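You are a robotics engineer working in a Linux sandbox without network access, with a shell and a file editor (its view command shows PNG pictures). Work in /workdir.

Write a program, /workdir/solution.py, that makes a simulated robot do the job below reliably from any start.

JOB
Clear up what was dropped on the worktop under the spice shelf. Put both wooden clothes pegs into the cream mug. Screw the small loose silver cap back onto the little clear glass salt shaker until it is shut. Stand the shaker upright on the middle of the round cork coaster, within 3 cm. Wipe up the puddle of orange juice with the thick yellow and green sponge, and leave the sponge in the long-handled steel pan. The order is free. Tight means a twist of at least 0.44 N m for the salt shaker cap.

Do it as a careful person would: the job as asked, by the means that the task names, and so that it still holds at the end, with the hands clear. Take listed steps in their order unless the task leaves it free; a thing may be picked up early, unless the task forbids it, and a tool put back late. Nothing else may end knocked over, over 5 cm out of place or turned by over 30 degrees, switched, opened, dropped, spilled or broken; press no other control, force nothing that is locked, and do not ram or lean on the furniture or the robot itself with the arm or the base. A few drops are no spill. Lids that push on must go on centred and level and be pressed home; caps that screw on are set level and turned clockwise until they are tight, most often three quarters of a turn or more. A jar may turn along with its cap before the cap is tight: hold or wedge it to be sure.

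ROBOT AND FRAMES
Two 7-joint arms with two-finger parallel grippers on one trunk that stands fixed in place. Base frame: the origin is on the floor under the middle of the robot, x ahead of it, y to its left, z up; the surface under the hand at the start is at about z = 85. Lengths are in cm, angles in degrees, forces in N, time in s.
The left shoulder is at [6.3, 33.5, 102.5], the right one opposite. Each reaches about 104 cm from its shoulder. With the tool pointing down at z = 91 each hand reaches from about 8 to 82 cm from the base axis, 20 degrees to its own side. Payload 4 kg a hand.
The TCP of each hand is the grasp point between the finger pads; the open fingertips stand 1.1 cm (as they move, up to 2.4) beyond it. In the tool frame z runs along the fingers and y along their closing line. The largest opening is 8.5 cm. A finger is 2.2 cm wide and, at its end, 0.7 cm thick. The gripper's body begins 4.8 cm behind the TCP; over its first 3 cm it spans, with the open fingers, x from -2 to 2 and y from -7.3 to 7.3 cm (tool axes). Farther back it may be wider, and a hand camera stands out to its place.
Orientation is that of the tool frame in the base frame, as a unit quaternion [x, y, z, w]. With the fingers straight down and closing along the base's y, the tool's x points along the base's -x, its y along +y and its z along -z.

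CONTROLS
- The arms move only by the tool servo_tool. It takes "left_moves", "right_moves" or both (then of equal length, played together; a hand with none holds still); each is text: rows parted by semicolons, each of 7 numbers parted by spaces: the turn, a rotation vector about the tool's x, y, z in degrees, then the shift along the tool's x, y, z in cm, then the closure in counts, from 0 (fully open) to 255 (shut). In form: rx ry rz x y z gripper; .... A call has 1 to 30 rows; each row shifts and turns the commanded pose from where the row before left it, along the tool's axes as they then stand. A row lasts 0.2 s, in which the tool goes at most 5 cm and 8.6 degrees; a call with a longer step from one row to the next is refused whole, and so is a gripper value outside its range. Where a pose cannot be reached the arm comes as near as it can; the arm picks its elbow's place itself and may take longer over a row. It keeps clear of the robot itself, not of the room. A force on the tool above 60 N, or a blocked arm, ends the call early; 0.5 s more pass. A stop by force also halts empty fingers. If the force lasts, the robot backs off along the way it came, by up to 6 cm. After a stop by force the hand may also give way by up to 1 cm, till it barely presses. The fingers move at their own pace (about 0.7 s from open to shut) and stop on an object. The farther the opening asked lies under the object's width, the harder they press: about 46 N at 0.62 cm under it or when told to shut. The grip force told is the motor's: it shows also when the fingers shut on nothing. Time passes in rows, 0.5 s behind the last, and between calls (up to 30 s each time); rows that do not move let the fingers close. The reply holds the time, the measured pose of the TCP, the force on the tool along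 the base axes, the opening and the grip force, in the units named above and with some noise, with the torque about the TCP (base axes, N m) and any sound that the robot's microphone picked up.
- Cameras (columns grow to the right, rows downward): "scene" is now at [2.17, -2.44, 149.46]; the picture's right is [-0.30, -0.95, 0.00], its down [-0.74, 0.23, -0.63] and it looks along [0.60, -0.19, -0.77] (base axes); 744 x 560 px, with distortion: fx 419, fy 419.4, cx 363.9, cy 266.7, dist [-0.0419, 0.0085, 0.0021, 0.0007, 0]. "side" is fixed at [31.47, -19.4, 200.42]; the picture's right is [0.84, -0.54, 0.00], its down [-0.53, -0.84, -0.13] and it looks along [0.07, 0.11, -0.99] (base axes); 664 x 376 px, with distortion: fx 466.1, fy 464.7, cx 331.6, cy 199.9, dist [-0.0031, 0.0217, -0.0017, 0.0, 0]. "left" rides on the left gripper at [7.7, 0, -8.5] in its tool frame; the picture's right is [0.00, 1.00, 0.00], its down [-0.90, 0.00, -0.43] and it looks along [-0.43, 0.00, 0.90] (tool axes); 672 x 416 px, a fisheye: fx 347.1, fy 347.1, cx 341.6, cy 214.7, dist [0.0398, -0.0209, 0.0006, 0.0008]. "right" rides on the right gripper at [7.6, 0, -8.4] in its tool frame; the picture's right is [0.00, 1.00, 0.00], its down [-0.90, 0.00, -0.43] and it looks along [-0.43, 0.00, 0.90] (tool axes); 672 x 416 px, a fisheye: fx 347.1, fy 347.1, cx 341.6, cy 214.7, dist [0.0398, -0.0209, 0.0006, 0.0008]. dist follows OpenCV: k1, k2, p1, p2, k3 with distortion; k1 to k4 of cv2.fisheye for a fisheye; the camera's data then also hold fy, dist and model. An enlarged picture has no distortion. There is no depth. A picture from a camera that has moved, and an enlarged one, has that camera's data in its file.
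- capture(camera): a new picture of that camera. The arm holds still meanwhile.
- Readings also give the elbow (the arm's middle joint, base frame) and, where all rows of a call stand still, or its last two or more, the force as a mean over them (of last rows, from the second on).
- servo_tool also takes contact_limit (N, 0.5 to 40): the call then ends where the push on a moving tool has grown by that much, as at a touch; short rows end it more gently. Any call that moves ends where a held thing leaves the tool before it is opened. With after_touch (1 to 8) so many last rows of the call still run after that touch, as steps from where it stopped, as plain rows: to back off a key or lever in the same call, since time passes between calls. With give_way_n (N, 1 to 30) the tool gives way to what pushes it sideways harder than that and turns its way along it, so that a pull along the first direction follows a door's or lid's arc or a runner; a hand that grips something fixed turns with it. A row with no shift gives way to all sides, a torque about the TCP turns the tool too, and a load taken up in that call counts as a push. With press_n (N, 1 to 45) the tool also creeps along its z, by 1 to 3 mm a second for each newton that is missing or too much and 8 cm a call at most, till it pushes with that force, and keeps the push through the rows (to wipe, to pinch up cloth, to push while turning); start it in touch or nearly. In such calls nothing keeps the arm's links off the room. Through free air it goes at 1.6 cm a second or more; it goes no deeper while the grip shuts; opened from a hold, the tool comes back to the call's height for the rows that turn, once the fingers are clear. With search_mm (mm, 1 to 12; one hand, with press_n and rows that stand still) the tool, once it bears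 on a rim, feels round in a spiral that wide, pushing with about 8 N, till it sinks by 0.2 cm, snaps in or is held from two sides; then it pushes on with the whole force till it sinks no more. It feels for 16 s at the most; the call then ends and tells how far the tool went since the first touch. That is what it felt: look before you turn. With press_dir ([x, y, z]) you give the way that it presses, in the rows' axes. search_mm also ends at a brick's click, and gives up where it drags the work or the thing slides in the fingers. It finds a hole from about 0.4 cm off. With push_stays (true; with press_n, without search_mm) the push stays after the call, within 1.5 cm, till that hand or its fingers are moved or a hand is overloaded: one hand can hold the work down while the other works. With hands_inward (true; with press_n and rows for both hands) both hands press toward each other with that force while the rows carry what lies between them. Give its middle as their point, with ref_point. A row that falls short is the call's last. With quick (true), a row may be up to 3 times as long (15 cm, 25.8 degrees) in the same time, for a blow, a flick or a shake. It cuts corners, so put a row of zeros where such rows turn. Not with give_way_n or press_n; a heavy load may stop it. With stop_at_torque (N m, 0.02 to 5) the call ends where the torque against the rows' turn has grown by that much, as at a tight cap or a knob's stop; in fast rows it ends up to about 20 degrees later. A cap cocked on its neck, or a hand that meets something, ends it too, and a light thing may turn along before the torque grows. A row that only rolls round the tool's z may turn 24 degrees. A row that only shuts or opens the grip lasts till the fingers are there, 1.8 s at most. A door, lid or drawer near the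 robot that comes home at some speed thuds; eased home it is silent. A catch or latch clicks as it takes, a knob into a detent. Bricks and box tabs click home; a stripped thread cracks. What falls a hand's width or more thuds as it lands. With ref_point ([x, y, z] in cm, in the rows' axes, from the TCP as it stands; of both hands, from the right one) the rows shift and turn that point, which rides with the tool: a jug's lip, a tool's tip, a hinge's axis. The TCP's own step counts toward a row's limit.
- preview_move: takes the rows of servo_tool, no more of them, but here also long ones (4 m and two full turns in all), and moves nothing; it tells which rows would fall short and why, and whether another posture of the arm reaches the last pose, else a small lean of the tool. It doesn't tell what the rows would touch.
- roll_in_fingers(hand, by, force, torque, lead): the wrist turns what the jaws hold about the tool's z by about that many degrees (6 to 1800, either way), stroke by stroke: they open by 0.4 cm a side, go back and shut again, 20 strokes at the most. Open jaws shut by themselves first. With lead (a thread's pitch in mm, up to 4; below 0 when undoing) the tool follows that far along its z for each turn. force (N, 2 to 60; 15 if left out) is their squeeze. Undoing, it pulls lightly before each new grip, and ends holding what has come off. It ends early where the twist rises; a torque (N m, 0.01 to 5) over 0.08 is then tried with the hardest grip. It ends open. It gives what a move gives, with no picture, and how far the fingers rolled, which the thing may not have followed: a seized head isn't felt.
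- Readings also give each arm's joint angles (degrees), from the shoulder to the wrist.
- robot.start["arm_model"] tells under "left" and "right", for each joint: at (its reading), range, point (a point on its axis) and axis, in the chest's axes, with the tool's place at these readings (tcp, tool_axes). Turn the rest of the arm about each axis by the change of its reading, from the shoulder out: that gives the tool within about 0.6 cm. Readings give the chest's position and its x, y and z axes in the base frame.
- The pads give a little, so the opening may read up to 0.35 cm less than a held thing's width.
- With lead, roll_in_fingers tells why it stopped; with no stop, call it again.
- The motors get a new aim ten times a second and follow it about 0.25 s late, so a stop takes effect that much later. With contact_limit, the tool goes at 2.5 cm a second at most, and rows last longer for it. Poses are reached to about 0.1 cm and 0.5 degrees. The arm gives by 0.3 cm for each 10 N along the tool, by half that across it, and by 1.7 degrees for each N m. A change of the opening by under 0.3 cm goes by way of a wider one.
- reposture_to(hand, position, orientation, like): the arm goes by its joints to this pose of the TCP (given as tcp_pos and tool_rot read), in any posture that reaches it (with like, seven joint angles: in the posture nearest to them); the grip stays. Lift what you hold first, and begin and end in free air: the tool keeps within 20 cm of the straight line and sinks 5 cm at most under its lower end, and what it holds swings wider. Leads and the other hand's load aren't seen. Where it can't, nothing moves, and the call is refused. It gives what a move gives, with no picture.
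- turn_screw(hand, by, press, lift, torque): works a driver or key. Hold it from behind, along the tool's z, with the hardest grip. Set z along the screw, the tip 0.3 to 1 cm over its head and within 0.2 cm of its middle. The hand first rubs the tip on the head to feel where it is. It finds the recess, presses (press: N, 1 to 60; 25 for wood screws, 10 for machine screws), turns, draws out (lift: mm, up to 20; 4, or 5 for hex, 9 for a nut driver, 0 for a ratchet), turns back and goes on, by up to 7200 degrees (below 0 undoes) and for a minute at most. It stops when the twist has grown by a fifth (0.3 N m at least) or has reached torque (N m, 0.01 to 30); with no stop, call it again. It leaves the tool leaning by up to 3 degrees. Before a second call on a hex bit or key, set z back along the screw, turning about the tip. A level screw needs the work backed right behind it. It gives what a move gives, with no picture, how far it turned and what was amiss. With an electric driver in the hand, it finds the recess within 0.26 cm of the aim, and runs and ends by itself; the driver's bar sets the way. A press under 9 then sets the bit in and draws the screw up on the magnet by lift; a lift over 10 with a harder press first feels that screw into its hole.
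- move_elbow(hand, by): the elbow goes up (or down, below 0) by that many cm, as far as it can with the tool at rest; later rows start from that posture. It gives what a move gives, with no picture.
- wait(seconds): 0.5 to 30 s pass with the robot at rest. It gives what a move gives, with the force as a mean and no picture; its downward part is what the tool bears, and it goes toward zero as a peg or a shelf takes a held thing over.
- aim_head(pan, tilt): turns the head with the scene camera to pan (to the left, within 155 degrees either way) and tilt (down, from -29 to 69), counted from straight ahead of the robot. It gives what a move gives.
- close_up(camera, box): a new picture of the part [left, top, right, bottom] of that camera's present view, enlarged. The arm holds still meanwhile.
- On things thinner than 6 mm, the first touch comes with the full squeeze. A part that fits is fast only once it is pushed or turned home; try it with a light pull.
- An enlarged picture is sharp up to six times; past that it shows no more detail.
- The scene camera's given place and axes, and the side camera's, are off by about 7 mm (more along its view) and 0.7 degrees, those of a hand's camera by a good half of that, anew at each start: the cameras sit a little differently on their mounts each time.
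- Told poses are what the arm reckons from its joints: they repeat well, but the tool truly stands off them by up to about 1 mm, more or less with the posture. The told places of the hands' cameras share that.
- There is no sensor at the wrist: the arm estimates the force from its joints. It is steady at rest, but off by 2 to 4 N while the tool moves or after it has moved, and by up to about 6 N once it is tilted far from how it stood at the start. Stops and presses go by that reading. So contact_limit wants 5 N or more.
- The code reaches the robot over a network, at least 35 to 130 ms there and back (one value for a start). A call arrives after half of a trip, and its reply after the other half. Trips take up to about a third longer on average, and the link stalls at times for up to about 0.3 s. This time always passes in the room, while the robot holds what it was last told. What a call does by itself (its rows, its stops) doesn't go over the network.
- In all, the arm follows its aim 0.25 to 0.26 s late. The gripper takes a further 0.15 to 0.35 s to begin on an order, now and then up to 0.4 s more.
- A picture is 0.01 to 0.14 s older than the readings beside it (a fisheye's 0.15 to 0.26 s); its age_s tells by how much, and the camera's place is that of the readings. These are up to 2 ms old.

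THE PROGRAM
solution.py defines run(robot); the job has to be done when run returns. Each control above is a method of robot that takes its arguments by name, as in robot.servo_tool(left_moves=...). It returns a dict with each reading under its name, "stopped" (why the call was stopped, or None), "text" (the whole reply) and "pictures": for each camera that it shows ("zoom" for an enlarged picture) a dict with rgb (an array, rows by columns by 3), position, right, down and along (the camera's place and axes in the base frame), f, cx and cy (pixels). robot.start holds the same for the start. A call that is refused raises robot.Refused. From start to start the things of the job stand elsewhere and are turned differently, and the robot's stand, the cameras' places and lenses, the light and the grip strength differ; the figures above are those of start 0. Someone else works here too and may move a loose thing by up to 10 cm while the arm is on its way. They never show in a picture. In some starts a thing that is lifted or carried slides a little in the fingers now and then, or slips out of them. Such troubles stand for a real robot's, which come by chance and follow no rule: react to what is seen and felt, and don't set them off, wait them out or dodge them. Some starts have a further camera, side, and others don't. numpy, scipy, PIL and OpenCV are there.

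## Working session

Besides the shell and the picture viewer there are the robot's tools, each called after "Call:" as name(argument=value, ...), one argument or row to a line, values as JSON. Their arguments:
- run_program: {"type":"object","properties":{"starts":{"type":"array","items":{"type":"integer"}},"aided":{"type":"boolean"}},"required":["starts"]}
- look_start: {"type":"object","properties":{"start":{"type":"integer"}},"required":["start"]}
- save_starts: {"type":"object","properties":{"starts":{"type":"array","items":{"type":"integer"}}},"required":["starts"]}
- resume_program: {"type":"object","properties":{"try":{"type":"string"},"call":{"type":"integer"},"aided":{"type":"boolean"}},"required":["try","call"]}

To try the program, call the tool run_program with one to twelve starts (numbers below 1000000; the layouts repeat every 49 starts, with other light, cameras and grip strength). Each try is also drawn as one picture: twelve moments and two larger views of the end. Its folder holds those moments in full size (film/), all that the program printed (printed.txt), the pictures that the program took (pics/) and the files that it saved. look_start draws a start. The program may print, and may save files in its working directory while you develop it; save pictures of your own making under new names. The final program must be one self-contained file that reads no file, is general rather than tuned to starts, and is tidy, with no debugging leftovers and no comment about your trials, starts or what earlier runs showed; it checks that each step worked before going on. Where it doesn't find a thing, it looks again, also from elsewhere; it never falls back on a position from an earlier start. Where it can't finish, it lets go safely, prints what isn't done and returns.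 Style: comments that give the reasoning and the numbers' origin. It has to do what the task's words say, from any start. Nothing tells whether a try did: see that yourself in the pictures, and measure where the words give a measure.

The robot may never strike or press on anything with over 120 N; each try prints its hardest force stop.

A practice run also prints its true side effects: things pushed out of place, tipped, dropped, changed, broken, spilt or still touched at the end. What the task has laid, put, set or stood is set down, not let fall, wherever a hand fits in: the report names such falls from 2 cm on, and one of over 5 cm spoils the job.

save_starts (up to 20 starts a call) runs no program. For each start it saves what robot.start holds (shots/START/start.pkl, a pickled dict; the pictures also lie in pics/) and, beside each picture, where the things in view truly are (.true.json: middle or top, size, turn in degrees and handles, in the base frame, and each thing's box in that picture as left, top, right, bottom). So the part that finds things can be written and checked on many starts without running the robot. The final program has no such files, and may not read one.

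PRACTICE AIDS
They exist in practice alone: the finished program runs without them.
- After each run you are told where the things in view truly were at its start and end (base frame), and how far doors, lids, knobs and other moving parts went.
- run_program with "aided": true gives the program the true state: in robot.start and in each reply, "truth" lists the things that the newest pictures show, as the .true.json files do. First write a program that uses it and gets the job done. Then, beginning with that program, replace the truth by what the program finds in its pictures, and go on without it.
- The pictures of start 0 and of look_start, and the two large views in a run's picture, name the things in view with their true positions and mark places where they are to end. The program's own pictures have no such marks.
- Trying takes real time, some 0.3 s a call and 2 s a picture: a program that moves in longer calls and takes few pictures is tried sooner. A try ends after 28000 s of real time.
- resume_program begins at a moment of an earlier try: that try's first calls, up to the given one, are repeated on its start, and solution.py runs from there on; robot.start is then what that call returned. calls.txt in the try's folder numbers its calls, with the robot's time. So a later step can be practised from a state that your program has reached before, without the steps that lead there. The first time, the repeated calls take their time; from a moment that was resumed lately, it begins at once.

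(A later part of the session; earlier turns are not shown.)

```bash
cd /workdir && ls -la . src tmp runs && wc src/*.py && cat src/10_geometry.py src/20_arm.py
```

```text
.:
total 76
drwxr-xr-x  9 agent agent  4096 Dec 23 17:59 .
drwxr-xr-x 22 root  root   4096 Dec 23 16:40 ..
drwxr-xr-x  2 agent agent  4096 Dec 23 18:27 old
drwxr-xr-x  2 agent agent  4096 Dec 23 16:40 pics
drwxr-xr-x 21 agent agent  4096 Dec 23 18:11 runs
drwxr-xr-x 32 agent agent  4096 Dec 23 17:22 shots
-rw-r--r--  1 agent agent 40571 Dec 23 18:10 solution.py
drwxr-xr-x  2 agent agent  4096 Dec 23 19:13 src
drwxr-xr-x  3 agent agent  4096 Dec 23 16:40 start0
drwxr-xr-x  2 agent agent  4096 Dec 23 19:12 tmp

runs:
total 84
drwxr-xr-x 21 agent agent 4096 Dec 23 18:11 .
drwxr-xr-x  9 agent agent 4096 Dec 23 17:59 ..
drwxr-xr-x  4 agent agent 4096 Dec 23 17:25 003_start0
drwxr-xr-x  4 agent agent 4096 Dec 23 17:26 004_start0
drwxr-xr-x  4 agent agent 4096 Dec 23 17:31 005_start0
drwxr-xr-x  4 agent agent 4096 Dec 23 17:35 006_start0
drwxr-xr-x  4 agent agent 4096 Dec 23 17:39 007_start0
drwxr-xr-x  4 agent agent 4096 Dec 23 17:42 008_start0
drwxr-xr-x  4 agent agent 4096 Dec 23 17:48 009_start0
drwxr-xr-x  4 agent agent 4096 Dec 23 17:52 010_start0
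drwxr-xr-x  4 agent agent 4096 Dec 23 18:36 011_start0
drwxr-xr-x  4 agent agent 4096 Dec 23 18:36 011_start20
drwxr-xr-x  4 agent agent 4096 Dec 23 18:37 011_start9
drwxr-xr-x  4 agent agent 4096 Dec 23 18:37 012_start10
drwxr-xr-x  4 agent agent 4096 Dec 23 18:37 012_start12
drwxr-xr-x  4 agent agent 4096 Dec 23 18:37 012_start16
drwxr-xr-x  4 agent agent 4096 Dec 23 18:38 012_start22
drwxr-xr-x  4 agent agent 4096 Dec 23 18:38 012_start25
drwxr-xr-x  4 agent agent 4096 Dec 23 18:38 012_start26
drwxr-xr-x  4 agent agent 4096 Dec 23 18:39 012_start3
drwxr-xr-x  4 agent agent 4096 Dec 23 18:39 012_start4

src:
total 124
drwxr-xr-x 2 agent agent  4096 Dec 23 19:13 .
drwxr-xr-x 9 agent agent  4096 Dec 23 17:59 ..
-rw-r--r-- 1 agent agent  3023 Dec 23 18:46 10_geometry.py
-rw-r--r-- 1 agent agent  7939 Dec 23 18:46 20_arm.py
-rw-r--r-- 1 agent agent  7714 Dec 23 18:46 30_view.py
-rw-r--r-- 1 agent agent  2859 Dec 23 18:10 40_room.py
-rw-r--r-- 1 agent agent  4343 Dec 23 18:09 45_calibrate.py
-rw-r--r-- 1 agent agent 15163 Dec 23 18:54 50_motion.py
-rw-r--r-- 1 agent agent  8938 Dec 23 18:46 60_things.py
-rw-r--r-- 1 agent agent  4697 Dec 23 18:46 65_glass.py
-rw-r--r-- 1 agent agent 15275 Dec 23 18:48 70_eyes.py
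-rw-r--r-- 1 agent agent 11564 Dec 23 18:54 80_hands.py
-rw-r--r-- 1 agent agent 19093 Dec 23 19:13 85_job.py

tmp:
total 21188
drwxr-xr-x 2 agent agent    4096 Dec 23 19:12 .
drwxr-xr-x 9 agent agent    4096 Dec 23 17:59 ..
-rw-r--r-- 1 agent agent   26920 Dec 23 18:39 R.pkl
-rw-r--r-- 1 agent agent 3296635 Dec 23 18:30 a.png
-rw-r--r-- 1 agent agent 2009800 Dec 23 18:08 b.png
-rw-r--r-- 1 agent agent 1772934 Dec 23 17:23 c.png
-rw-r--r-- 1 agent agent    1360 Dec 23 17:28 cam.py
-rw-r--r-- 1 agent agent    4421 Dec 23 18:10 collect.py
-rw-r--r-- 1 agent agent     733 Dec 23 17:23 crop.py
-rw-r--r-- 1 agent agent    1409 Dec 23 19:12 diag.py
-rw-r--r-- 1 agent agent    3128 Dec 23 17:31 k.py
-rw-r--r-- 1 agent agent    4742 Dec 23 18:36 lib.py
-rw-r--r-- 1 agent agent 3444286 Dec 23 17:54 m0.png
-rw-r--r-- 1 agent agent 2689936 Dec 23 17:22 m1.png
-rw-r--r-- 1 agent agent    1395 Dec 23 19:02 m1.txt
-rw-r--r-- 1 agent agent 2856628 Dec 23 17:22 m2.png
-rw-r--r-- 1 agent agent    2047 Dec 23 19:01 m2.txt
-rw-r--r-- 1 agent agent 2718108 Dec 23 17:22 m3.png
-rw-r--r-- 1 agent agent 2712671 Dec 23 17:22 m4.png
-rw-r--r-- 1 agent agent     663 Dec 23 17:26 mm.py
-rw-r--r-- 1 agent agent    5163 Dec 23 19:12 mock.py
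-rw-r--r-- 1 agent agent     546 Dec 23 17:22 mont.py
-rw-r--r-- 1 agent agent     812 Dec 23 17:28 o.py
-rw-r--r-- 1 agent agent    1218 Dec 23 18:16 t10.py
-rw-r--r-- 1 agent agent    1865 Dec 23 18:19 t11.py
-rw-r--r-- 1 agent agent    1229 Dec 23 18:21 t12.py
-rw-r--r-- 1 agent agent    1092 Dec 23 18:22 t13.py
-rw-r--r-- 1 agent agent     563 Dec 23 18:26 t14.py
-rw-r--r-- 1 agent agent     767 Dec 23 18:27 t15.py
-rw-r--r-- 1 agent agent    1130 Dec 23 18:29 t16.py
-rw-r--r-- 1 agent agent    1591 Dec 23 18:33 t17.py
-rw-r--r-- 1 agent agent    1401 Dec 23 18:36 t18.py
-rw-r--r-- 1 agent agent     579 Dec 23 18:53 t19.py
-rw-r--r-- 1 agent agent     564 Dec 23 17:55 t2.py
-rw-r--r-- 1 agent agent     302 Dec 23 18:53 t20.py
-rw-r--r-- 1 agent agent     966 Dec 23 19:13 t21.py
-rw-r--r-- 1 agent agent     863 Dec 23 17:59 t3.py
-rw-r--r-- 1 agent agent     284 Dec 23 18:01 t4.py
-rw-r--r-- 1 agent agent     686 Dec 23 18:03 t5.py
-rw-r--r-- 1 agent agent     598 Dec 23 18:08 t6.py
-rw-r--r-- 1 agent agent    1072 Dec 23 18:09 t7.py
-rw-r--r-- 1 agent agent    1994 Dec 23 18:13 t8.py
-rw-r--r-- 1 agent agent    1200 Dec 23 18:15 t9.py
-rw-r--r-- 1 agent agent     872 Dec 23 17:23 tab.py
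    87    374   3023 src/10_geometry.py
   155   1043   7939 src/20_arm.py
   162    884   7714 src/30_view.py
    56    349   2859 src/40_room.py
    77    558   4343 src/45_calibrate.py
   297   1706  15163 src/50_motion.py
   174   1216   8938 src/60_things.py
    91    630   4697 src/65_glass.py
   288   1702  15275 src/70_eyes.py
   244   1369  11564 src/80_hands.py
   355   2004  19093 src/85_job.py
  1986  11835 100608 total
import itertools
from collections import Counter
from contextlib import contextmanager
from dataclasses import dataclass, replace
from functools import partial

import cv2
import numpy as np
from scipy import ndimage
from scipy.spatial.transform import Rotation

HANDS = ("left", "right")
TABLE = 85.0  # height of the worktop, from the task
UP = np.array([0.0, 0.0, 1.0])


# ---------------------------------------------------------------------------
# Poses
#
# A pose is [x, y, z, lean_x, lean_y, yaw].  The yaw is the heading of the
# hand's camera side while the fingers point down; the lean then swings the
# fingertips towards (lean_x, lean_y) by that vector's length in degrees.
# Unlike quaternions these numbers say which way round the wrist has to roll.
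# ---------------------------------------------------------------------------

def rotation(vector):
    """Matrices of rotation vectors in degrees, for any leading shape."""
    vector = np.asarray(vector, float)
    flat = Rotation.from_rotvec(vector.reshape(-1, 3), degrees=True)
    return flat.as_matrix().reshape(vector.shape + (3,))


def rotation_vector(matrix):
    return Rotation.from_matrix(matrix).as_rotvec(degrees=True)


def heading(angle):
    return np.array([np.cos(np.radians(angle)), np.sin(np.radians(angle))])


def bearing(vector):
    return float(np.degrees(np.arctan2(vector[1], vector[0])))


def wrap(angle, period=360):
    return (angle + period / 2) % period - period / 2


def make_pose(xy, z, yaw, lean=0.0, towards=None):
    """By default the hand leans so that its camera comes on top."""
    return np.r_[xy[:2], z, lean * heading(yaw if towards is None else towards), yaw]


def axes_of(pose):
    """The tool's x, y and z as columns, for any leading shape."""
    pose = np.asarray(pose, float)
    zero = np.zeros(pose.shape[:-1])
    lean = rotation(np.stack([pose[..., 4], -pose[..., 3], zero], -1))
    return lean @ rotation(np.stack([zero, zero, pose[..., 5]], -1)) * [1, -1, -1]


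def pose_of(position, axes):
    lean = np.degrees(np.arccos(np.clip(-axes[2, 2], -1, 1))) * heading(bearing(axes[:, 2]))
    upright = rotation([-lean[1], lean[0], 0]) @ axes
    return np.r_[position, lean, bearing(upright[:, 0])]


def shifted(pose, x=0.0, y=0.0, z=0.0, yaw=0.0):
    return pose + np.array([x, y, z, 0, 0, yaw])


def backed(pose, distance):
    """The pose, drawn back along its fingers; for any leading shape."""
    back = axes_of(pose)[..., 2] * distance
    return pose - np.concatenate([back, np.zeros_like(back)], -1)


def placed(pose, point, target):
    """The pose, moved so that a point in the tool's frame comes to the target."""
    return np.r_[np.asarray(target) - axes_of(pose) @ point, pose[3:]]


def steps_between(a, b, shift, turn):
    """How many steps of at most this shift and turn lead from pose a to pose b."""
    change = np.asarray(b) - a
    angle = np.linalg.norm(change[..., 3:], axis=-1)
    return np.maximum(np.linalg.norm(change[..., :3], axis=-1) / shift, angle / turn)


# ---------------------------------------------------------------------------
# The robot's shape and kinematics
# ---------------------------------------------------------------------------

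FULL_OPENING = 8.53  # as read with the gripper at 0 counts; it is linear down to 255


def counts_for(opening):
    return int(np.clip(round(255 * (1 - opening / FULL_OPENING)), 0, 255))


def tip_reach(opening):
    """How far the fingertips stand beyond the TCP.  The fingers swing on
    5.75 cm links, which gives the stated 1.1 cm when open and 2.4 near shut."""
    return np.sqrt(5.75 ** 2 - (3.7 - (FULL_OPENING - opening) / 2) ** 2) - 3.3


def hand_spheres(opening):
    """Spheres (x, y, z, radius; tool frame) that fill the hand: the task's
    measures of fingers, body and camera, and the wrist as pictures show it."""
    tip, pad = tip_reach(opening), opening / 2
    knuckle = pad + 2.55
    side = [(0.7, pad + 0.4, tip - back, 0.42) for back in (0.4, 1.2, 2.1, 3.0)]
    side += [(0.5, pad + 0.9, tip - 2.9, 0.65), (1.2, pad + 0.8, tip - 4.45, 0.85),
             (0.8, knuckle, tip - 5.1, 0.8), (1.2, (pad + 2.1) / 2, (tip - 12.2) / 2, 0.95)]
    spheres = [(sx * x, sy * y, z, r) for x, y, z, r in side for sx in (-1, 1) for sy in (-1, 1)]
    for sy in (-1, 1):
        spheres += [(0, sy * (knuckle + 5.4) / 2, -5.6, 1.3), (0, sy * (4.4 + pad / 3), -7.8, 1.6),
                    (0, sy * 2.0, -8.4, 2.5), (5.4, sy * 2.4, -15.5, 2.7)]
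    spheres += [(7.7, 0, -8.5, 2.1), (5.0, 0, -10.5, 1.8), (-3.7, 0, -12.0, 1.5),
                (0, 0, -11.5, 3.9), (0, 0, -15.0, 4.4), (0, 0, -19.0, 4.5),
                (0, 0, -23.0, 4.5), (0, 0, -27.0, 5.0)]
    return np.array(spheres, float)


class Arm:
    """Kinematics from robot.start["arm_model"], for many postures at once."""

    # Spheres along shoulder - elbow - wrist: (link, share of its length, radius).
    LINKS = ([(0, s, 5.6) for s in (0.15, 0.3, 0.45, 0.6, 0.75, 0.88)] + [(1, 0.0, 7.0)]
             + [(1, s, 5.3) for s in (0.2, 0.4, 0.6, 0.8)] + [(1, 1.0, 5.8)])

    def __init__(self, model, chest_position, chest_axes):
        chest = np.array(chest_axes, float)
        self.at = np.array(model["at"], float)
        self.range = np.array(model["range"], float)
        self.points = np.array(model["point"]) @ chest + chest_position
        self.tcp = np.array(model["tcp"]) @ chest + chest_position
        self.tool = (np.array(model["tool_axes"]) @ chest).T
        axes = np.array(model["axis"]) @ chest
        self.axes = axes / np.linalg.norm(axes, axis=1, keepdims=True)
        self.cross = np.array([np.cross(np.eye(3), axis) for axis in self.axes])
        self.shoulder = self.points[1]

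    def forward(self, joints):
        """For (n, 7) angles: joint points, joint axes, tool axes and TCP."""
        angles = np.radians(joints - self.at)[..., None, None]
        turns = np.eye(3) + np.sin(angles) * self.cross + (1 - np.cos(angles)) * (self.cross @ self.cross)
        total = np.broadcast_to(np.eye(3), (len(joints), 3, 3))
        points, axes = [np.broadcast_to(self.points[0], (len(joints), 3))], []
        for i, link in enumerate(np.diff(np.vstack([self.points, self.tcp]), axis=0)):
            axes.append(total @ self.axes[i])
            total = total @ turns[:, i]
            points.append(points[-1] + total @ link)
        return np.stack(points[:7], 1), np.stack(axes, 1), total @ self.tool, points[7]

    def follow(self, joints, tool, tcp, rounds=2):
        """Moves the joints to the given tool poses by the least change, which is
        how servo_tool places the elbow while no joint is at its limit."""
        for _ in range(rounds):
            points, axes, now, at = self.forward(joints)
            # Metres and radians weigh the same.
            jacobian = np.concatenate([np.cross(axes, at[:, None] - points) / 100, axes], 2)
            error = np.concatenate([(tcp - at) / 100, np.cross(now, tool, axis=1).sum(2) / 2], 1)
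            normal = jacobian.transpose(0, 2, 1) @ jacobian + 1e-4 * np.eye(6)
            joints = joints + np.degrees(jacobian @ np.linalg.solve(normal, error[..., None]))[..., 0]
        return joints

    def spheres(self, joints, hand):
        """Centres (n, m, 3) and radii (m) of the hand's spheres and the links'."""
        points, _, tool, tcp = self.forward(joints)
        bones = points[:, [1, 3, 5]]
        links = [bones[:, i] + share * (bones[:, i + 1] - bones[:, i]) for i, share, _ in self.LINKS]
        centres = np.concatenate([tcp[:, None] + hand[:, :3] @ tool.transpose(0, 2, 1), np.stack(links, 1)], 1)
        return centres, np.r_[hand[:, 3], [radius for _, _, radius in self.LINKS]]

    def slack(self, joints):
        """Degrees to the nearest joint limit.  An elbow that is nearly straight
        counts as one, for the arm then has no reach left."""
        room = np.minimum(joints - self.range[:, 0], self.range[:, 1] - joints)
        return np.minimum(room.min(-1), joints[..., 3] - 12)

    def elbow_up(self, pose):
        """The posture for a pose with the elbow straight above the arm's line
        and the wrist furthest from its limits."""
        tool, tcp = axes_of(pose)[None], pose[None, :3]
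        wrist = tcp[0] - 31 * tool[0, :, 2] - self.shoulder  # joint 6 lies 31 cm behind the TCP
        seeds = np.array([[bearing(wrist) * self.axes[0, 2], 15, 0, 85, 0, 70, roll] for roll in (-120, 0, 120)], float)
        for _ in range(25):
            seeds = self.follow(seeds, tool, tcp, 1)
            seeds[:, 0] -= 0.5 * seeds[:, 2]  # trade the upper arm's twist for the first joint
            seeds[:, 2] *= 0.5
        seeds = wrap(self.follow(seeds, tool, tcp, 4))
        return seeds[np.argmax(self.slack(seeds) - 100 * np.linalg.norm(self.forward(seeds)[3] - tcp, axis=1))]


# ---------------------------------------------------------------------------
# Obstacles
# ---------------------------------------------------------------------------

@dataclass
class Solid:
    """An upright prism over a rounded rectangle; with a wall, only its rim."""
    name: str
    xy: np.ndarray
    top: float
    half: tuple = (0.0, 0.0)
    radius: float = 0.0
    yaw: float = 0.0
    wall: float = 0.0
    bottom: float = 0.0

    def beside(self, points):
        """Signed distance from the outline, as seen from above."""
        offset = points[..., :2] - np.asarray(self.xy, points.dtype)
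        c, s = heading(self.yaw).astype(points.dtype)
        u = np.abs(offset[..., 0] * c + offset[..., 1] * s) - float(self.half[0])
        v = np.abs(offset[..., 1] * c - offset[..., 0] * s) - float(self.half[1])
        return np.hypot(np.maximum(u, 0), np.maximum(v, 0)) + np.minimum(np.maximum(u, v), 0) - self.radius

    def distance(self, points):
        flat = self.beside(points)
        if self.wall:
            flat = np.maximum(flat, -flat - self.wall)
        rise = np.maximum(points[..., 2] - float(self.top), float(self.bottom) - points[..., 2])
        return np.hypot(np.maximum(flat, 0), np.maximum(rise, 0)) + np.minimum(np.maximum(flat, rise), 0)

    def at(self, xy, bottom):
        return replace(self, xy=np.asarray(xy, float), bottom=bottom, top=self.top - self.bottom + bottom)

    def filling(self):
        """Spheres (x, y, z, radius) that fill the solid."""
        extent = np.r_[np.add(self.half, self.radius), (self.top - self.bottom) / 2]
        size = extent.min()
        ticks = [np.linspace(-span, span, int(np.ceil(1.4 * span / size)) + 1) for span in extent - size]
        centres = np.array(list(itertools.product(*ticks))) @ rotation([0, 0, -self.yaw])
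        centres += np.r_[self.xy, (self.top + self.bottom) / 2]
        centres = centres[self.beside(centres) < 0.2 - size]
        return np.c_[centres, np.full(len(centres), size)]


def block(name, x, y, z):
    return Solid(name, np.array([np.mean(x), np.mean(y)]), z[1], (np.ptp(x) / 2, np.ptp(y) / 2), bottom=z[0])
```

```bash
cd /workdir && cat src/30_view.py src/40_room.py src/45_calibrate.py
```

```text
# ---------------------------------------------------------------------------
# Pictures and maps
# ---------------------------------------------------------------------------

class Grid:
    """A map of a level patch: rows run along x, columns along y."""

    def __init__(self, x, y, step):
        self.step = step
        self.x, self.y = np.arange(x[0], x[1], step), np.arange(y[0], y[1], step)
        self.xy = np.stack(np.meshgrid(self.x, self.y, indexing="ij"), -1)

    @classmethod
    def around(cls, xy, reach, step):
        return cls((xy[0] - reach, xy[0] + reach), (xy[1] - reach, xy[1] + reach), step)

    def at_height(self, z):
        return np.dstack([self.xy, np.full(self.xy.shape[:2], z)]).astype(np.float32)

    def place(self, cell):
        return np.array([self.x[0], self.y[0]]) + self.step * np.asarray(cell)

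    def cell(self, xy):
        return (np.asarray(xy) - [self.x[0], self.y[0]]) / self.step


class View:
    """A picture with its camera's place and the part that the robot leaves free."""

    def __init__(self, camera, picture, robot_spheres):
        self.camera = camera
        self.rgb = np.asarray(picture["rgb"], np.float32)
        self.model, self.dist = picture.get("model"), picture.get("dist")
        self.focal = np.array([picture["f"], picture.get("fy", picture["f"])])
        self.centre = np.array([picture["cx"], picture["cy"]])
        self.told_position = np.array(picture["position"], float)
        axes = np.array([picture["right"], picture["down"], picture["along"]], float).T
        self.told_axes = Rotation.from_matrix(axes).as_matrix()
        self.mount(np.zeros(6))
        self.free = self.clear_of(robot_spheres)
        self.tone = None

    def mount(self, error):
        """Corrects the camera's place by a shift and a turn in its own axes."""
        self.position = self.told_position + self.told_axes @ error[:3]
        self.axes = self.told_axes @ rotation(error[3:])

    def project(self, points):
        local = (np.asarray(points) - self.position) @ self.axes
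        flat = local[..., :2] / np.maximum(local[..., 2:], 1e-3)
        square = (flat ** 2).sum(-1, keepdims=True)
        if self.model == "fisheye":
            radius = np.sqrt(square) + 1e-9
            angle = np.arctan(radius)
            flat = flat * angle * np.polyval(np.r_[self.dist[::-1], 1], angle ** 2) / radius
        elif self.model:
            k1, k2, p1, p2, k3 = self.dist
            square = np.minimum(square, 4)  # the polynomial folds back far outside the picture
            flat = (flat * np.polyval([k3, k2, k1, 1], square) + square * [p2, p1]
                    + 2 * flat * (flat @ [p2, p1])[..., None])
        return flat * self.focal + self.centre

    def rays(self, pixels):
        flat = ((np.asarray(pixels, float) - self.centre) / self.focal).reshape(-1, 1, 2)
        if self.model:
            lens = cv2.fisheye if self.model == "fisheye" else cv2
            flat = lens.undistortPoints(flat, np.eye(3), np.array(self.dist, float))
        rays = np.c_[flat.reshape(-1, 2), np.ones(len(flat))] @ self.axes.T
        return rays / np.linalg.norm(rays, axis=1, keepdims=True)

    def clear_of(self, spheres):
        """Mask of the pixels whose rays miss all the spheres."""
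        height, width = self.rgb.shape[:2]
        coarse = np.stack(np.meshgrid(np.arange(2, width, 4), np.arange(2, height, 4)), -1)
        offsets = spheres[:, :3] - self.position
        ranges = np.linalg.norm(offsets, axis=1)
        outside = ranges > spheres[:, 3] + 0.3
        cones = np.sqrt(ranges[outside] ** 2 - spheres[outside, 3] ** 2)
        hidden = (self.rays(coarse) @ offsets[outside].T > cones).any(1).reshape(coarse.shape[:2])
        hidden = cv2.dilate(hidden.astype(np.uint8), np.ones((3, 3), np.uint8))
        free = 1 - cv2.resize(hidden, (width, height), interpolation=cv2.INTER_NEAREST)
        free[:3], free[-3:], free[:, :3], free[:, -3:] = 0, 0, 0, 0
        return free

    def sample(self, points, image=None):
        """The picture's values at a 2-D array of points, and where they count."""
        pixels = self.project(points).astype(np.float32)
        values = cv2.remap(self.rgb if image is None else image, pixels, None, cv2.INTER_LINEAR,
                           borderMode=cv2.BORDER_REPLICATE)
        return values, cv2.remap(self.free, pixels, None, cv2.INTER_NEAREST) > 0

    def balance(self, grid, reference=None):
        """Takes out exposure and colour cast: the logarithms of the colours are
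        counted from those of the marble.  Sets the picture's tone, which is
        (red over green, green over blue, brightness)."""
        logs = np.log(self.rgb + 4)
        tone = np.dstack([logs[..., 0] - logs[..., 1], logs[..., 1] - logs[..., 2], logs.mean(2)])
        values, seen = self.sample(grid.at_height(TABLE), tone)
        if reference is not None:
            values, seen = values - reference, seen & np.isfinite(reference[..., 0])
        self.tone = tone - np.median(values[seen] if seen.any() else tone.reshape(-1, 3), axis=0)

    def sharpness(self, points):
        """Pixels to a centimetre at these points."""
        return self.focal[0] / np.linalg.norm(np.asarray(points) - self.position, axis=-1)


def blur(image, sigma):
    return cv2.GaussianBlur(np.asarray(image, np.float32), (0, 0), sigma)


def ramp(value, low, high):
    """0 up to low, 1 from high on (or the other way round, if high is the smaller)."""
    return np.clip((value - low) / (high - low), 0, 1)


def consensus(views, grid, z):
    """The median tone that the views show at a height, or NaN where none sees it.
    What truly lies at this height stays sharp, while all else is smeared out."""
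    points, tones = grid.at_height(z), []
    for view in views:
        tone, seen = view.sample(points, view.tone)
        tones.append(np.where(seen[..., None], tone, np.nan))
    return middle(tones)


def middle(maps):
    """The median over a list of maps, passing over NaN; faster than numpy's own."""
    ranked = np.sort(np.array(maps, np.float32), axis=0)
    count = np.isfinite(ranked).sum(0)[None]
    return (np.take_along_axis(ranked, np.maximum(count - 1, 0) // 2, 0)[0]
            + np.take_along_axis(ranked, count // 2, 0)[0]) / 2


def edge_field(views, grid, z):
    """The edges that the views agree on at a height: their strength, up to 1, times
    the cosine and sine of twice their normal's angle, so that the sign of the
    contrast doesn't matter.  NaN where no view sees."""
    points, total, count = grid.at_height(z), 0, 0
    for view in views:
        light, seen = view.sample(points, view.tone[..., 2])
        gx, gy = np.gradient(blur(light, max(0.7, 0.07 / grid.step)), grid.step)
        total += np.dstack([gx * gx - gy * gy, 2 * gx * gy]) * (seen / (gx * gx + gy * gy + 0.25))[..., None]
        count += seen
    return np.where(count[..., None] > 0, total / np.maximum(count, min(len(views), 3))[..., None], np.nan)


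def average(field, kernel):
    """A map's mean under a kernel at every place, over the cells that were seen;
    NaN where those are less than 40 % of it."""
    seen = np.isfinite(field)
    kernel = kernel.astype(np.float32)
    total = cv2.filter2D(np.where(seen, field, 0).astype(np.float32), -1, kernel, borderType=cv2.BORDER_CONSTANT)
    cover = cv2.filter2D(seen.astype(np.float32), -1, np.abs(kernel), borderType=cv2.BORDER_CONSTANT)
    return np.where(cover > 0.4 * np.abs(kernel).sum(), total / np.maximum(cover, 1e-6), np.nan)


def kernel_points(reach, step):
    ticks = step * np.arange(-int(reach / step), int(reach / step) + 1)
    return np.stack(np.meshgrid(ticks, ticks, indexing="ij"), -1)


# ---------------------------------------------------------------------------
# The room
# ---------------------------------------------------------------------------

@dataclass
class Room:
    """Where the wall behind the worktop (x) and the one on its right (y) stand."""
    back: float
    side: float

    @property
    def front(self):
        return self.back - 63  # the worktop's depth

    @classmethod
    def measure(cls, views):
        """The worktop is darker than the walls, so each wall's foot is the
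        line along which the pictures most steadily get brighter outwards."""
        grid = Grid((10, 110), (-80, 30), 0.25)
        maps = [view.sample(grid.at_height(TABLE)) for view in views]

        def border(axis, outwards, span, along):
            across, other = (grid.x, grid.y) if axis == 0 else (grid.y, grid.x)
            keep = (other > along[0]) & (other < along[1])
            votes, weight = np.zeros(len(across)), np.full(len(across), 0.2 * keep.sum())
            for rgb, seen in maps:
                light = np.moveaxis(np.log(rgb.mean(2) + 8), axis, 0)[:, keep]
                light = ndimage.uniform_filter(light, (5, 9))
                seen = ndimage.minimum_filter1d(np.moveaxis(seen, axis, 0)[:, keep], 13, axis=0)
                step = outwards * (np.roll(light, -3, 0) - np.roll(light, 3, 0))
                votes += (np.tanh(step / 0.4) * seen).sum(1)
                weight += seen.sum(1)
            score = np.where((across > span[0]) & (across < span[1]), votes / weight, -1)
            return float(across[np.argmax(score)])

        back = border(0, 1, (72, 107), (-45, 25))
        return cls(back, border(1, -1, (-77, -42), (back - 60, back - 3)))

    def solids(self):
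        """The fixtures, measured in pictures from the two walls: a shelf 25 cm
        deep, 46.5 cm over the worktop, with jars on it and brackets under it,
        and the tap, 110 to 121 cm from the side wall.  The robot's trunk is
        kept clear too, since rows would fall short near it."""
        return [block("wall", (-150, 200), (self.side - 50, self.side), (0, 300)),
                block("back wall", (self.back, self.back + 50), (-200, 200), (0, 300)),
                block("worktop", (self.front, self.back + 50), (-200, 200), (0, TABLE)),
                block("shelf", (self.back - 25, self.back), (-200, 200), (TABLE + 46.5, 200)),
                block("brackets", (self.back - 9, self.back), (-200, 200), (TABLE + 35, 200)),
                block("tap", (self.back - 27, self.back), (self.side + 108, self.side + 123), (0, TABLE + 31)),
                Solid("trunk", np.zeros(2), 165, radius=10)]

    def grid(self, step):
        """The worktop from the side wall to the sink, which begins 88 cm from it."""
        return Grid((self.front - 1, self.back), (self.side, self.side + 90), step)


# ---------------------------------------------------------------------------
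# Finding how the cameras sit on their mounts
# ---------------------------------------------------------------------------

def marble_pattern(view, grid):
    """The worktop's veins as a view shows them, without light and shade."""
    rgb, seen = view.sample(grid.at_height(TABLE))
    light = np.log(rgb.mean(2) + 10)
    return blur(light, 0.12 / grid.step) - blur(light, 0.8 / grid.step), seen


def plane_drift(view, xy):
    """How a worktop point seems to move (2 x 6) with each part of a mount error."""
    ray = np.r_[xy, TABLE] - view.position
    moves = np.vstack([view.axes.T, np.radians(np.cross(view.axes.T, ray))])
    return (moves[:, :2] - np.outer(moves[:, 2], ray[:2] / ray[2])).T


def tie_points(views, grid, reach):
    """Patches of marble found again in two views: (first, second, place, offset)."""
    maps = [marble_pattern(view, grid) for view in views]
    half, search = int(3.0 / grid.step), int(reach / grid.step)
    edge, ties = half + search, []
    for i, j in itertools.product(*(range(edge, size - edge, 2 * half) for size in grid.xy.shape[:2])):
        wide, narrow = np.s_[i - edge:i + edge, j - edge:j + edge], np.s_[i - half:i + half, j - half:j + half]
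        showing = [k for k, (_, seen) in enumerate(maps) if seen[narrow].all()]
        showing.sort(key=lambda k: np.linalg.norm(views[k].position[:2] - grid.xy[i, j]))
        for first, second in ((a, b) for a in showing[:2] for b in showing if a != b):
            match = cv2.matchTemplate(maps[second][0][wide], maps[first][0][narrow], cv2.TM_CCOEFF_NORMED)
            cell, best = peak(match)
            if best > 0.7 and np.abs(cell - search).max() < search - 1:
                ties.append((first, second, grid.xy[i, j], (cell - search) * grid.step))
    return ties


def peak(score):
    """The highest cell of a map, to a fraction of a cell, and its value."""
    cell = np.array(np.unravel_index(np.argmax(score), score.shape))
    fine = cell.astype(float)
    for axis, unit in enumerate(np.eye(2, dtype=int)):
        if 0 < cell[axis] < score.shape[axis] - 1:
            before, top, after = (score[tuple(cell + k * unit)] for k in (-1, 0, 1))
            if np.isfinite(before + after) and before + after < 2 * top:
                fine[axis] += (before - after) / (2 * (before - 2 * top + after))
    return fine, float(score[tuple(cell)])


def calibrate(views, room):
    """Finds each camera's mount error (cm and degrees, in its own axes) from the
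    marble, which all views must show at the same places, and corrects the views.
    Each view may differ a little more, as the told poses are off by about 1 mm."""
    cameras = sorted({view.camera for view in views})
    spread = np.r_[np.concatenate([np.full(6, 0.7 if name == "scene" else 0.4) for name in cameras]),
                   np.full(6 * len(views), 0.05)]
    slots = [np.r_[6 * cameras.index(view.camera) + np.arange(6), 6 * (len(cameras) + k) + np.arange(6)]
             for k, view in enumerate(views)]
    errors = np.zeros(len(spread))
    for step, reach in ((0.2, 3.6), (0.125, 0.75)):
        ties = tie_points(views, room.grid(step), reach)
        design, offsets = np.zeros((len(ties), 2, len(spread))), np.array([tie[3] for tie in ties]).reshape(-1, 2)
        for row, (first, second, xy, _) in zip(design, ties):
            row[:, slots[first]] += np.tile(plane_drift(views[first], xy), 2)
            row[:, slots[second]] -= np.tile(plane_drift(views[second], xy), 2)
        change = np.zeros(len(spread))
        # Patches on things that stand on the worktop don't fit, and lose their weight.
        for tolerance in reach * np.geomspace(1, 0.04, 8):
            misfit = np.linalg.norm(design @ change - offsets, axis=1)
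            weight = (1 / (1 + (misfit / tolerance) ** 2) / 0.1)[:, None]
            rows = (design * weight[..., None]).reshape(-1, len(spread))
            change = np.linalg.solve(rows.T @ rows + np.diag(spread ** -2.0),
                                     rows.T @ (offsets * weight).ravel() - errors / spread ** 2)
        errors += change
        for view, slot in zip(views, slots):
            view.mount(errors[slot[:6]] + errors[slot[6:]])
    return {name: errors[6 * k:6 * k + 6] for k, name in enumerate(cameras)}
```

```bash
cd /workdir && cat src/50_motion.py
```

```text
# ---------------------------------------------------------------------------
# Planning and carrying out moves
# ---------------------------------------------------------------------------

class Trouble(Exception):
    """A step did not go as planned; the job looks again and retries it."""


NO_LOAD = np.zeros((0, 4))
PAD_SPHERES = 16  # the first spheres of hand_spheres() are the finger pads


@dataclass
class Leg:
    """A straight move, with one end pose for each option that is weighed."""
    poses: np.ndarray
    opening: float
    load: np.ndarray = None  # spheres of what the hand holds, in the tool's frame
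    touching: tuple = ()     # solids that the pads and the load may meet
    ignoring: tuple = ()     # solids, or the other "arm", that will be elsewhere by then
    margin: float = 0.25


@dataclass
class Plan:
    hand: str
    option: int
    route: np.ndarray   # waypoints up to the first leg's end
    poses: np.ndarray   # each leg's end
    joints: np.ndarray  # the posture after the last leg
    opening: float      # of the fingers on the route
    cost: float


class Motion:
    """Plays moves through in a model of the arm before the robot makes them,
    since servo_tool does not keep the arm off the room."""

    TRAVEL_MARGIN = 1.0  # least clearance on the way; the lagging arm cuts corners
    COMFORT = 2.5        # more clearance than the margin plus this is worth nothing

    def __init__(self, robot):
        self.robot = robot
        self.reading = dict(robot.start)
        self.arms = {hand: Arm(robot.start["arm_model"][hand], robot.start["chest position"],
                               robot.start["chest axes"]) for hand in HANDS}
        self.counts = {hand: counts_for(self.opening(hand)) for hand in HANDS}
        self.load = {hand: NO_LOAD for hand in HANDS}
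        self.solids = lambda: []
        self.random = np.random.default_rng(0)

    # -- readings ----------------------------------------------------------

    def call(self, control, **arguments):
        try:
            reply = getattr(self.robot, control)(**arguments)
        except self.robot.Refused as refusal:
            raise Trouble(f"{control} was refused: {refusal}") from None
        self.reading.update(reply)
        return reply

    def joints(self, hand):
        return np.array(self.reading[hand + "_joint angles"], float)

    def opening(self, hand):
        return self.reading[hand + "_opening"]

    def tool(self, hand):
        return (np.array(self.reading[hand + "_tcp_pos"], float),
                Rotation.from_quat(self.reading[hand + "_tool_rot"]).as_matrix())

    def pose(self, hand):
        return self.unwound(hand, pose_of(*self.tool(hand)), self.joints(hand)[6])

    def unwound(self, hand, poses, last_joint=0.0):
        """The last joint reads about the yaw less the arm's own heading, which
        tells how many whole turns belong in the yaw."""
        arm, poses = self.arms[hand], np.array(poses, float)
        wrist = poses[..., :3] - 31 * axes_of(poses)[..., 2] - arm.shoulder
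        expected = np.degrees(np.arctan2(wrist[..., 1], wrist[..., 0])) + arm.axes[0, 2] * last_joint
        poses[..., 5] = expected + wrap(poses[..., 5] - expected)
        return poses

    def body(self, hand):
        """The spheres (x, y, z, radius) of an arm as it stands, with its load."""
        spheres = np.vstack([hand_spheres(self.opening(hand)), self.load[hand]])
        centres, radii = self.arms[hand].spheres(self.joints(hand)[None], spheres)
        return np.c_[centres[0], radii]

    @contextmanager
    def supposing(self, plan, opening):
        """Lets the other hand plan as if this plan had been carried out."""
        reading = self.reading
        self.reading = {**reading, plan.hand + "_joint angles": plan.joints, plan.hand + "_opening": opening}
        try:
            yield
        finally:
            self.reading = reading

    # -- planning ----------------------------------------------------------

    def clearance(self, hand, centres, radii, leg):
        """Least gap for each set of spheres: pads, rest of the hand, load, links."""
        centres, radii = centres.astype(np.float32), radii.astype(np.float32)
        first_load = len(hand_spheres(0))
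        meant_to_touch = np.zeros(len(radii), bool)
        meant_to_touch[:PAD_SPHERES] = True
        meant_to_touch[first_load:first_load + len(self.shape(leg)) - first_load] = True
        gap = np.full(len(centres), 9.0, np.float32)
        lowest = (centres[..., 2] - radii).min(0)
        for solid in self.solids():
            near = lowest < solid.top + 4
            if solid.name in leg.touching:
                near &= ~meant_to_touch
            if near.any() and solid.name not in leg.ignoring:
                distance = (solid.distance(centres[:, near]) - radii[near]).min(1)
                # The worktop's height is known far better than any other face.
                gap = np.minimum(gap, distance * 3 if solid.name == "worktop" else distance)
        if "arm" not in leg.ignoring:
            other = self.body(other_hand(hand)).astype(np.float32)
            other = other[other[:, 3] > 0.8]
            big = radii > 0.8
            squares = ((centres[:, big] ** 2).sum(-1)[..., None] + (other[:, :3] ** 2).sum(1)
                       - 2 * centres[:, big] @ other[:, :3].T)
            # The thick links are modelled more roughly than the fingers, and get more room.
            distance = (np.sqrt(np.maximum(squares, 0)) - 1.1 * other[:, 3]).min(2) - 1.1 * radii[big]
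            gap = np.minimum(gap, distance.min(1) - 0.2)
        return gap

    @staticmethod
    def shape(leg):
        return np.vstack([hand_spheres(leg.opening), NO_LOAD if leg.load is None else leg.load])

    def crowding(self, spare):
        """The cost of a clearance beyond the margin; none at all rules a move out."""
        return np.where(spare < 0, np.inf, 4 * np.maximum(0, 1 - spare / self.COMFORT) ** 2)

    def hand_costs(self, hand, legs):
        """A quick first weighing of the options, by the hand alone and its reach."""
        cost = 0
        for leg in legs:
            spheres, axes = self.shape(leg), axes_of(leg.poses)
            centres = leg.poses[:, None, :3] + spheres[:, :3] @ axes.transpose(0, 2, 1)
            spare = self.clearance(hand, centres, spheres[:, 3], leg) - leg.margin
            # Upper arm and forearm together span 73.5 cm, folded up 24.
            span = np.linalg.norm(leg.poses[:, :3] - 31 * axes[..., 2] - self.arms[hand].shoulder, axis=1)
            cost = np.maximum(cost, self.crowding(spare) + np.where((span > 72.5) | (span < 26), np.inf, 0))
        return cost

    def play(self, hand, joints, start, leg, fine):
        """Follows a leg from the start poses: the postures at its end, the least
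        clearance, and the least room that the joints had."""
        arm, spheres = self.arms[hand], self.shape(leg)
        count = int(np.ceil(steps_between(start, leg.poses, 1.0 if fine else 3.0, 7.0).max()))
        poses = start + np.linspace(0, 1, max(count, 1) + 1)[1:, None, None] * (leg.poses - start)
        trail = [joints]
        for pose, tool in zip(poses, axes_of(poses)):
            trail.append(arm.follow(trail[-1], tool, pose[:, :3]))
        trail = np.array(trail)
        visited = trail[1:].reshape(-1, 7)
        gap = self.clearance(hand, *arm.spheres(visited, spheres), leg)
        # A start close to a limit is no fault as long as the move leads away from it.
        slack = arm.slack(trail[1:]) + np.maximum(0, 6 - arm.slack(joints))
        # Near a singular posture the joints whirl, and the model no longer holds.
        whirl = np.abs(np.diff(trail, axis=0)).max(2) > 25
        lost = np.linalg.norm(arm.forward(trail[-1])[3] - leg.poses[:, :3], axis=1) > 0.3
        return trail[-1], gap.reshape(len(poses), -1).min(0), np.where(whirl | lost, -1, slack).min(0)

    def routes(self, hand, start, goal, scatter):
        """Pairs of waypoints between two poses: up, across and down at several
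        heights, with and without drawing back from under the shelf; or random."""
        def lifted(pose, height, back):
            inward = self.arms[hand].shoulder[:2] - pose[:2]
            inward *= back * np.clip(np.linalg.norm(inward) - 35, 0, 16) / np.linalg.norm(inward)
            return shifted(pose, *inward, max(0, height - pose[2]))

        if not scatter:
            return [(lifted(start, height, first), lifted(goal, height, second))
                    for height in (0, 100, 108) for first in (0, 1) for second in (0, 1)]
        pairs = []
        for _ in range(24):
            ends = [lifted(pose, self.random.uniform(92, 114), self.random.uniform(0, 1)) for pose in (start, goal)]
            for end in ends:
                end += self.random.normal(0, 1, 6) * [4, 6, 0, 15, 15, 20] * self.random.integers(2)
            pairs.append(tuple(ends))
        return pairs

    def plan(self, hand, legs, costs=0.0, after=None):
        """The best of the options, or None.  The first leg is reached by a route
        from where the arm stands, or from the end of an earlier plan."""
        start, joints = (self.pose(hand), self.joints(hand)) if after is None else (after.poses[-1], after.joints)
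        turns = self.unwound(hand, legs[0].poses) - legs[0].poses
        legs = [replace(leg, poses=leg.poses + turns) for leg in legs]
        legs[0] = replace(legs[0], margin=max(legs[0].margin, self.TRAVEL_MARGIN))
        costs = costs + np.zeros(len(turns))
        first_guess = costs + self.hand_costs(hand, legs) + steps_between(start, legs[0].poses, 60, 150)
        order = [i for i in np.argsort(first_guess) if np.isfinite(first_guess[i])]
        batches = [(order[i:i + 10], False) for i in range(0, min(len(order), 40), 10)]
        batches += [(order[i:20:4], True) for i in range(min(len(order), 4))]
        for options, scatter in batches:
            tries = [(i, pair) for i in options for pair in self.routes(hand, start, legs[0].poses[i], scatter)]
            plan = self.best_of(hand, start, joints, legs, costs, tries)
            if plan:
                return plan
        return None

    def best_of(self, hand, start, joints, legs, costs, tries):
        options, vias = np.array([i for i, _ in tries]), np.array([pair for _, pair in tries])
        stages = [replace(legs[0], poses=vias[:, 0]), replace(legs[0], poses=vias[:, 1])]
        stages += [replace(leg, poses=leg.poses[options]) for leg in legs]
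        # The arm may begin closer to something than the margin; it must then not come closer still.
        at_start = self.clearance(hand, *self.arms[hand].spheres(joints[None], self.shape(legs[0])), legs[0])[0]
        alive, cost = np.arange(len(tries)), costs[options]
        poses, joints = np.tile(start, (len(tries), 1)), np.tile(joints, (len(tries), 1))
        for k, stage in enumerate(stages):
            stage = replace(stage, poses=stage.poses[alive])
            joints, gap, slack = self.play(hand, joints, poses, stage, fine=k > 2)
            margin = min(stage.margin, at_start - 0.1) if k < 2 else stage.margin
            cost = (cost + 0.5 * self.crowding(gap - margin) + steps_between(poses, stage.poses, 60, 150)
                    + np.where(slack < 4, np.inf, np.maximum(0, 1 - slack / 25) ** 2))
            keep = np.isfinite(cost)
            if not keep.any():
                return None
            alive, cost, joints, poses = alive[keep], cost[keep], joints[keep], stage.poses[keep]
        best = np.argmin(cost)
        ends = np.array([stage.poses[alive[best]] for stage in stages])
        return Plan(hand, options[alive[best]], ends[:3], ends[2:], joints[best], legs[0].opening, cost[best])

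    # -- moving ------------------------------------------------------------

    def follow(self, hand, waypoints, speed=3.5, **limits):
        """Goes straight from waypoint to waypoint, at so many cm a row, with a row
        of rest at each.  Returns why the robot stopped early, if it did."""
        poses = [self.pose(hand)]
        for goal in np.atleast_2d(waypoints):
            start, count = poses[-1], int(np.ceil(steps_between(poses[-1], goal, speed, 7.0)))
            while count:
                line = np.linspace(start, goal, count + 1)
                axes = axes_of(line)
                if np.linalg.norm(rotation_vector(axes[:-1].transpose(0, 2, 1) @ axes[1:]), axis=1).max() < 7.5:
                    poses += list(line[1:]) + [goal]
                    break
                count += 1
        for first in range(1, len(poses), 30):
            part = np.array(poses[first:first + 30])
            position, axes = self.tool(hand)
            rows = []
            for next_position, next_axes in zip(part[:, :3], axes_of(part)):
                rows.append(np.r_[rotation_vector(axes.T @ next_axes), (next_position - position) @ axes])
                position, axes = next_position, next_axes
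            stopped = self.servo(hand, rows, **limits)
            if stopped:
                return stopped
            if "press_n" not in limits and steps_between(self.pose(hand), part[-1], 0.8, 2.5) > 1:
                return "the arm fell short"
        return None

    def servo(self, hand, rows, **limits):
        text = "; ".join(" ".join(f"{value:.4f}" for value in row) + f" {self.counts[hand]}" for row in rows)
        return self.call("servo_tool", **{hand + "_moves": text}, **limits)["stopped"]

    def go(self, hand, waypoints, speed=3.5, **limits):
        stopped = self.follow(hand, waypoints, speed, **limits)
        if stopped:
            raise Trouble(f"the {hand} hand was stopped: {stopped}")

    def set_fingers(self, hand, opening):
        self.counts[hand] = counts_for(opening)
        self.servo(hand, [np.zeros(6)])
        return self.opening(hand)

    def travel(self, hand, poses, costs=0.0):
        """Goes to the best of some poses in free air.  False if none can be reached."""
        plan = self.plan(hand, [Leg(np.atleast_2d(poses), self.opening(hand), self.load[hand])], costs)
        if plan:
            self.go(hand, plan.route)
        return plan is not None

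    def straighten(self, hand):
        """Rows let the upper arm twist bit by bit, until the elbow hangs out
        sideways.  High in free air the joints can be set right on the spot:
        elbow up, and the wrist in the middle of its range."""
        arm, pose, joints = self.arms[hand], self.pose(hand), self.joints(hand)
        if abs(joints[2]) < 25 or pose[2] < 105 or len(self.load[hand]):
            return
        pose[5] = bearing(pose[:2] - arm.shoulder[:2])
        like, leg = arm.elbow_up(pose), Leg(pose[None], self.opening(hand))
        way = np.linspace(joints, like, 30)
        if self.clearance(hand, *arm.spheres(way, self.shape(leg)), leg).min() > self.TRAVEL_MARGIN:
            self.call("reposture_to", hand=hand, position=pose[:3].tolist(), like=like.tolist(),
                      orientation=Rotation.from_matrix(axes_of(pose)).as_quat().tolist())


def other_hand(hand):
    return HANDS[1 - HANDS.index(hand)]
```

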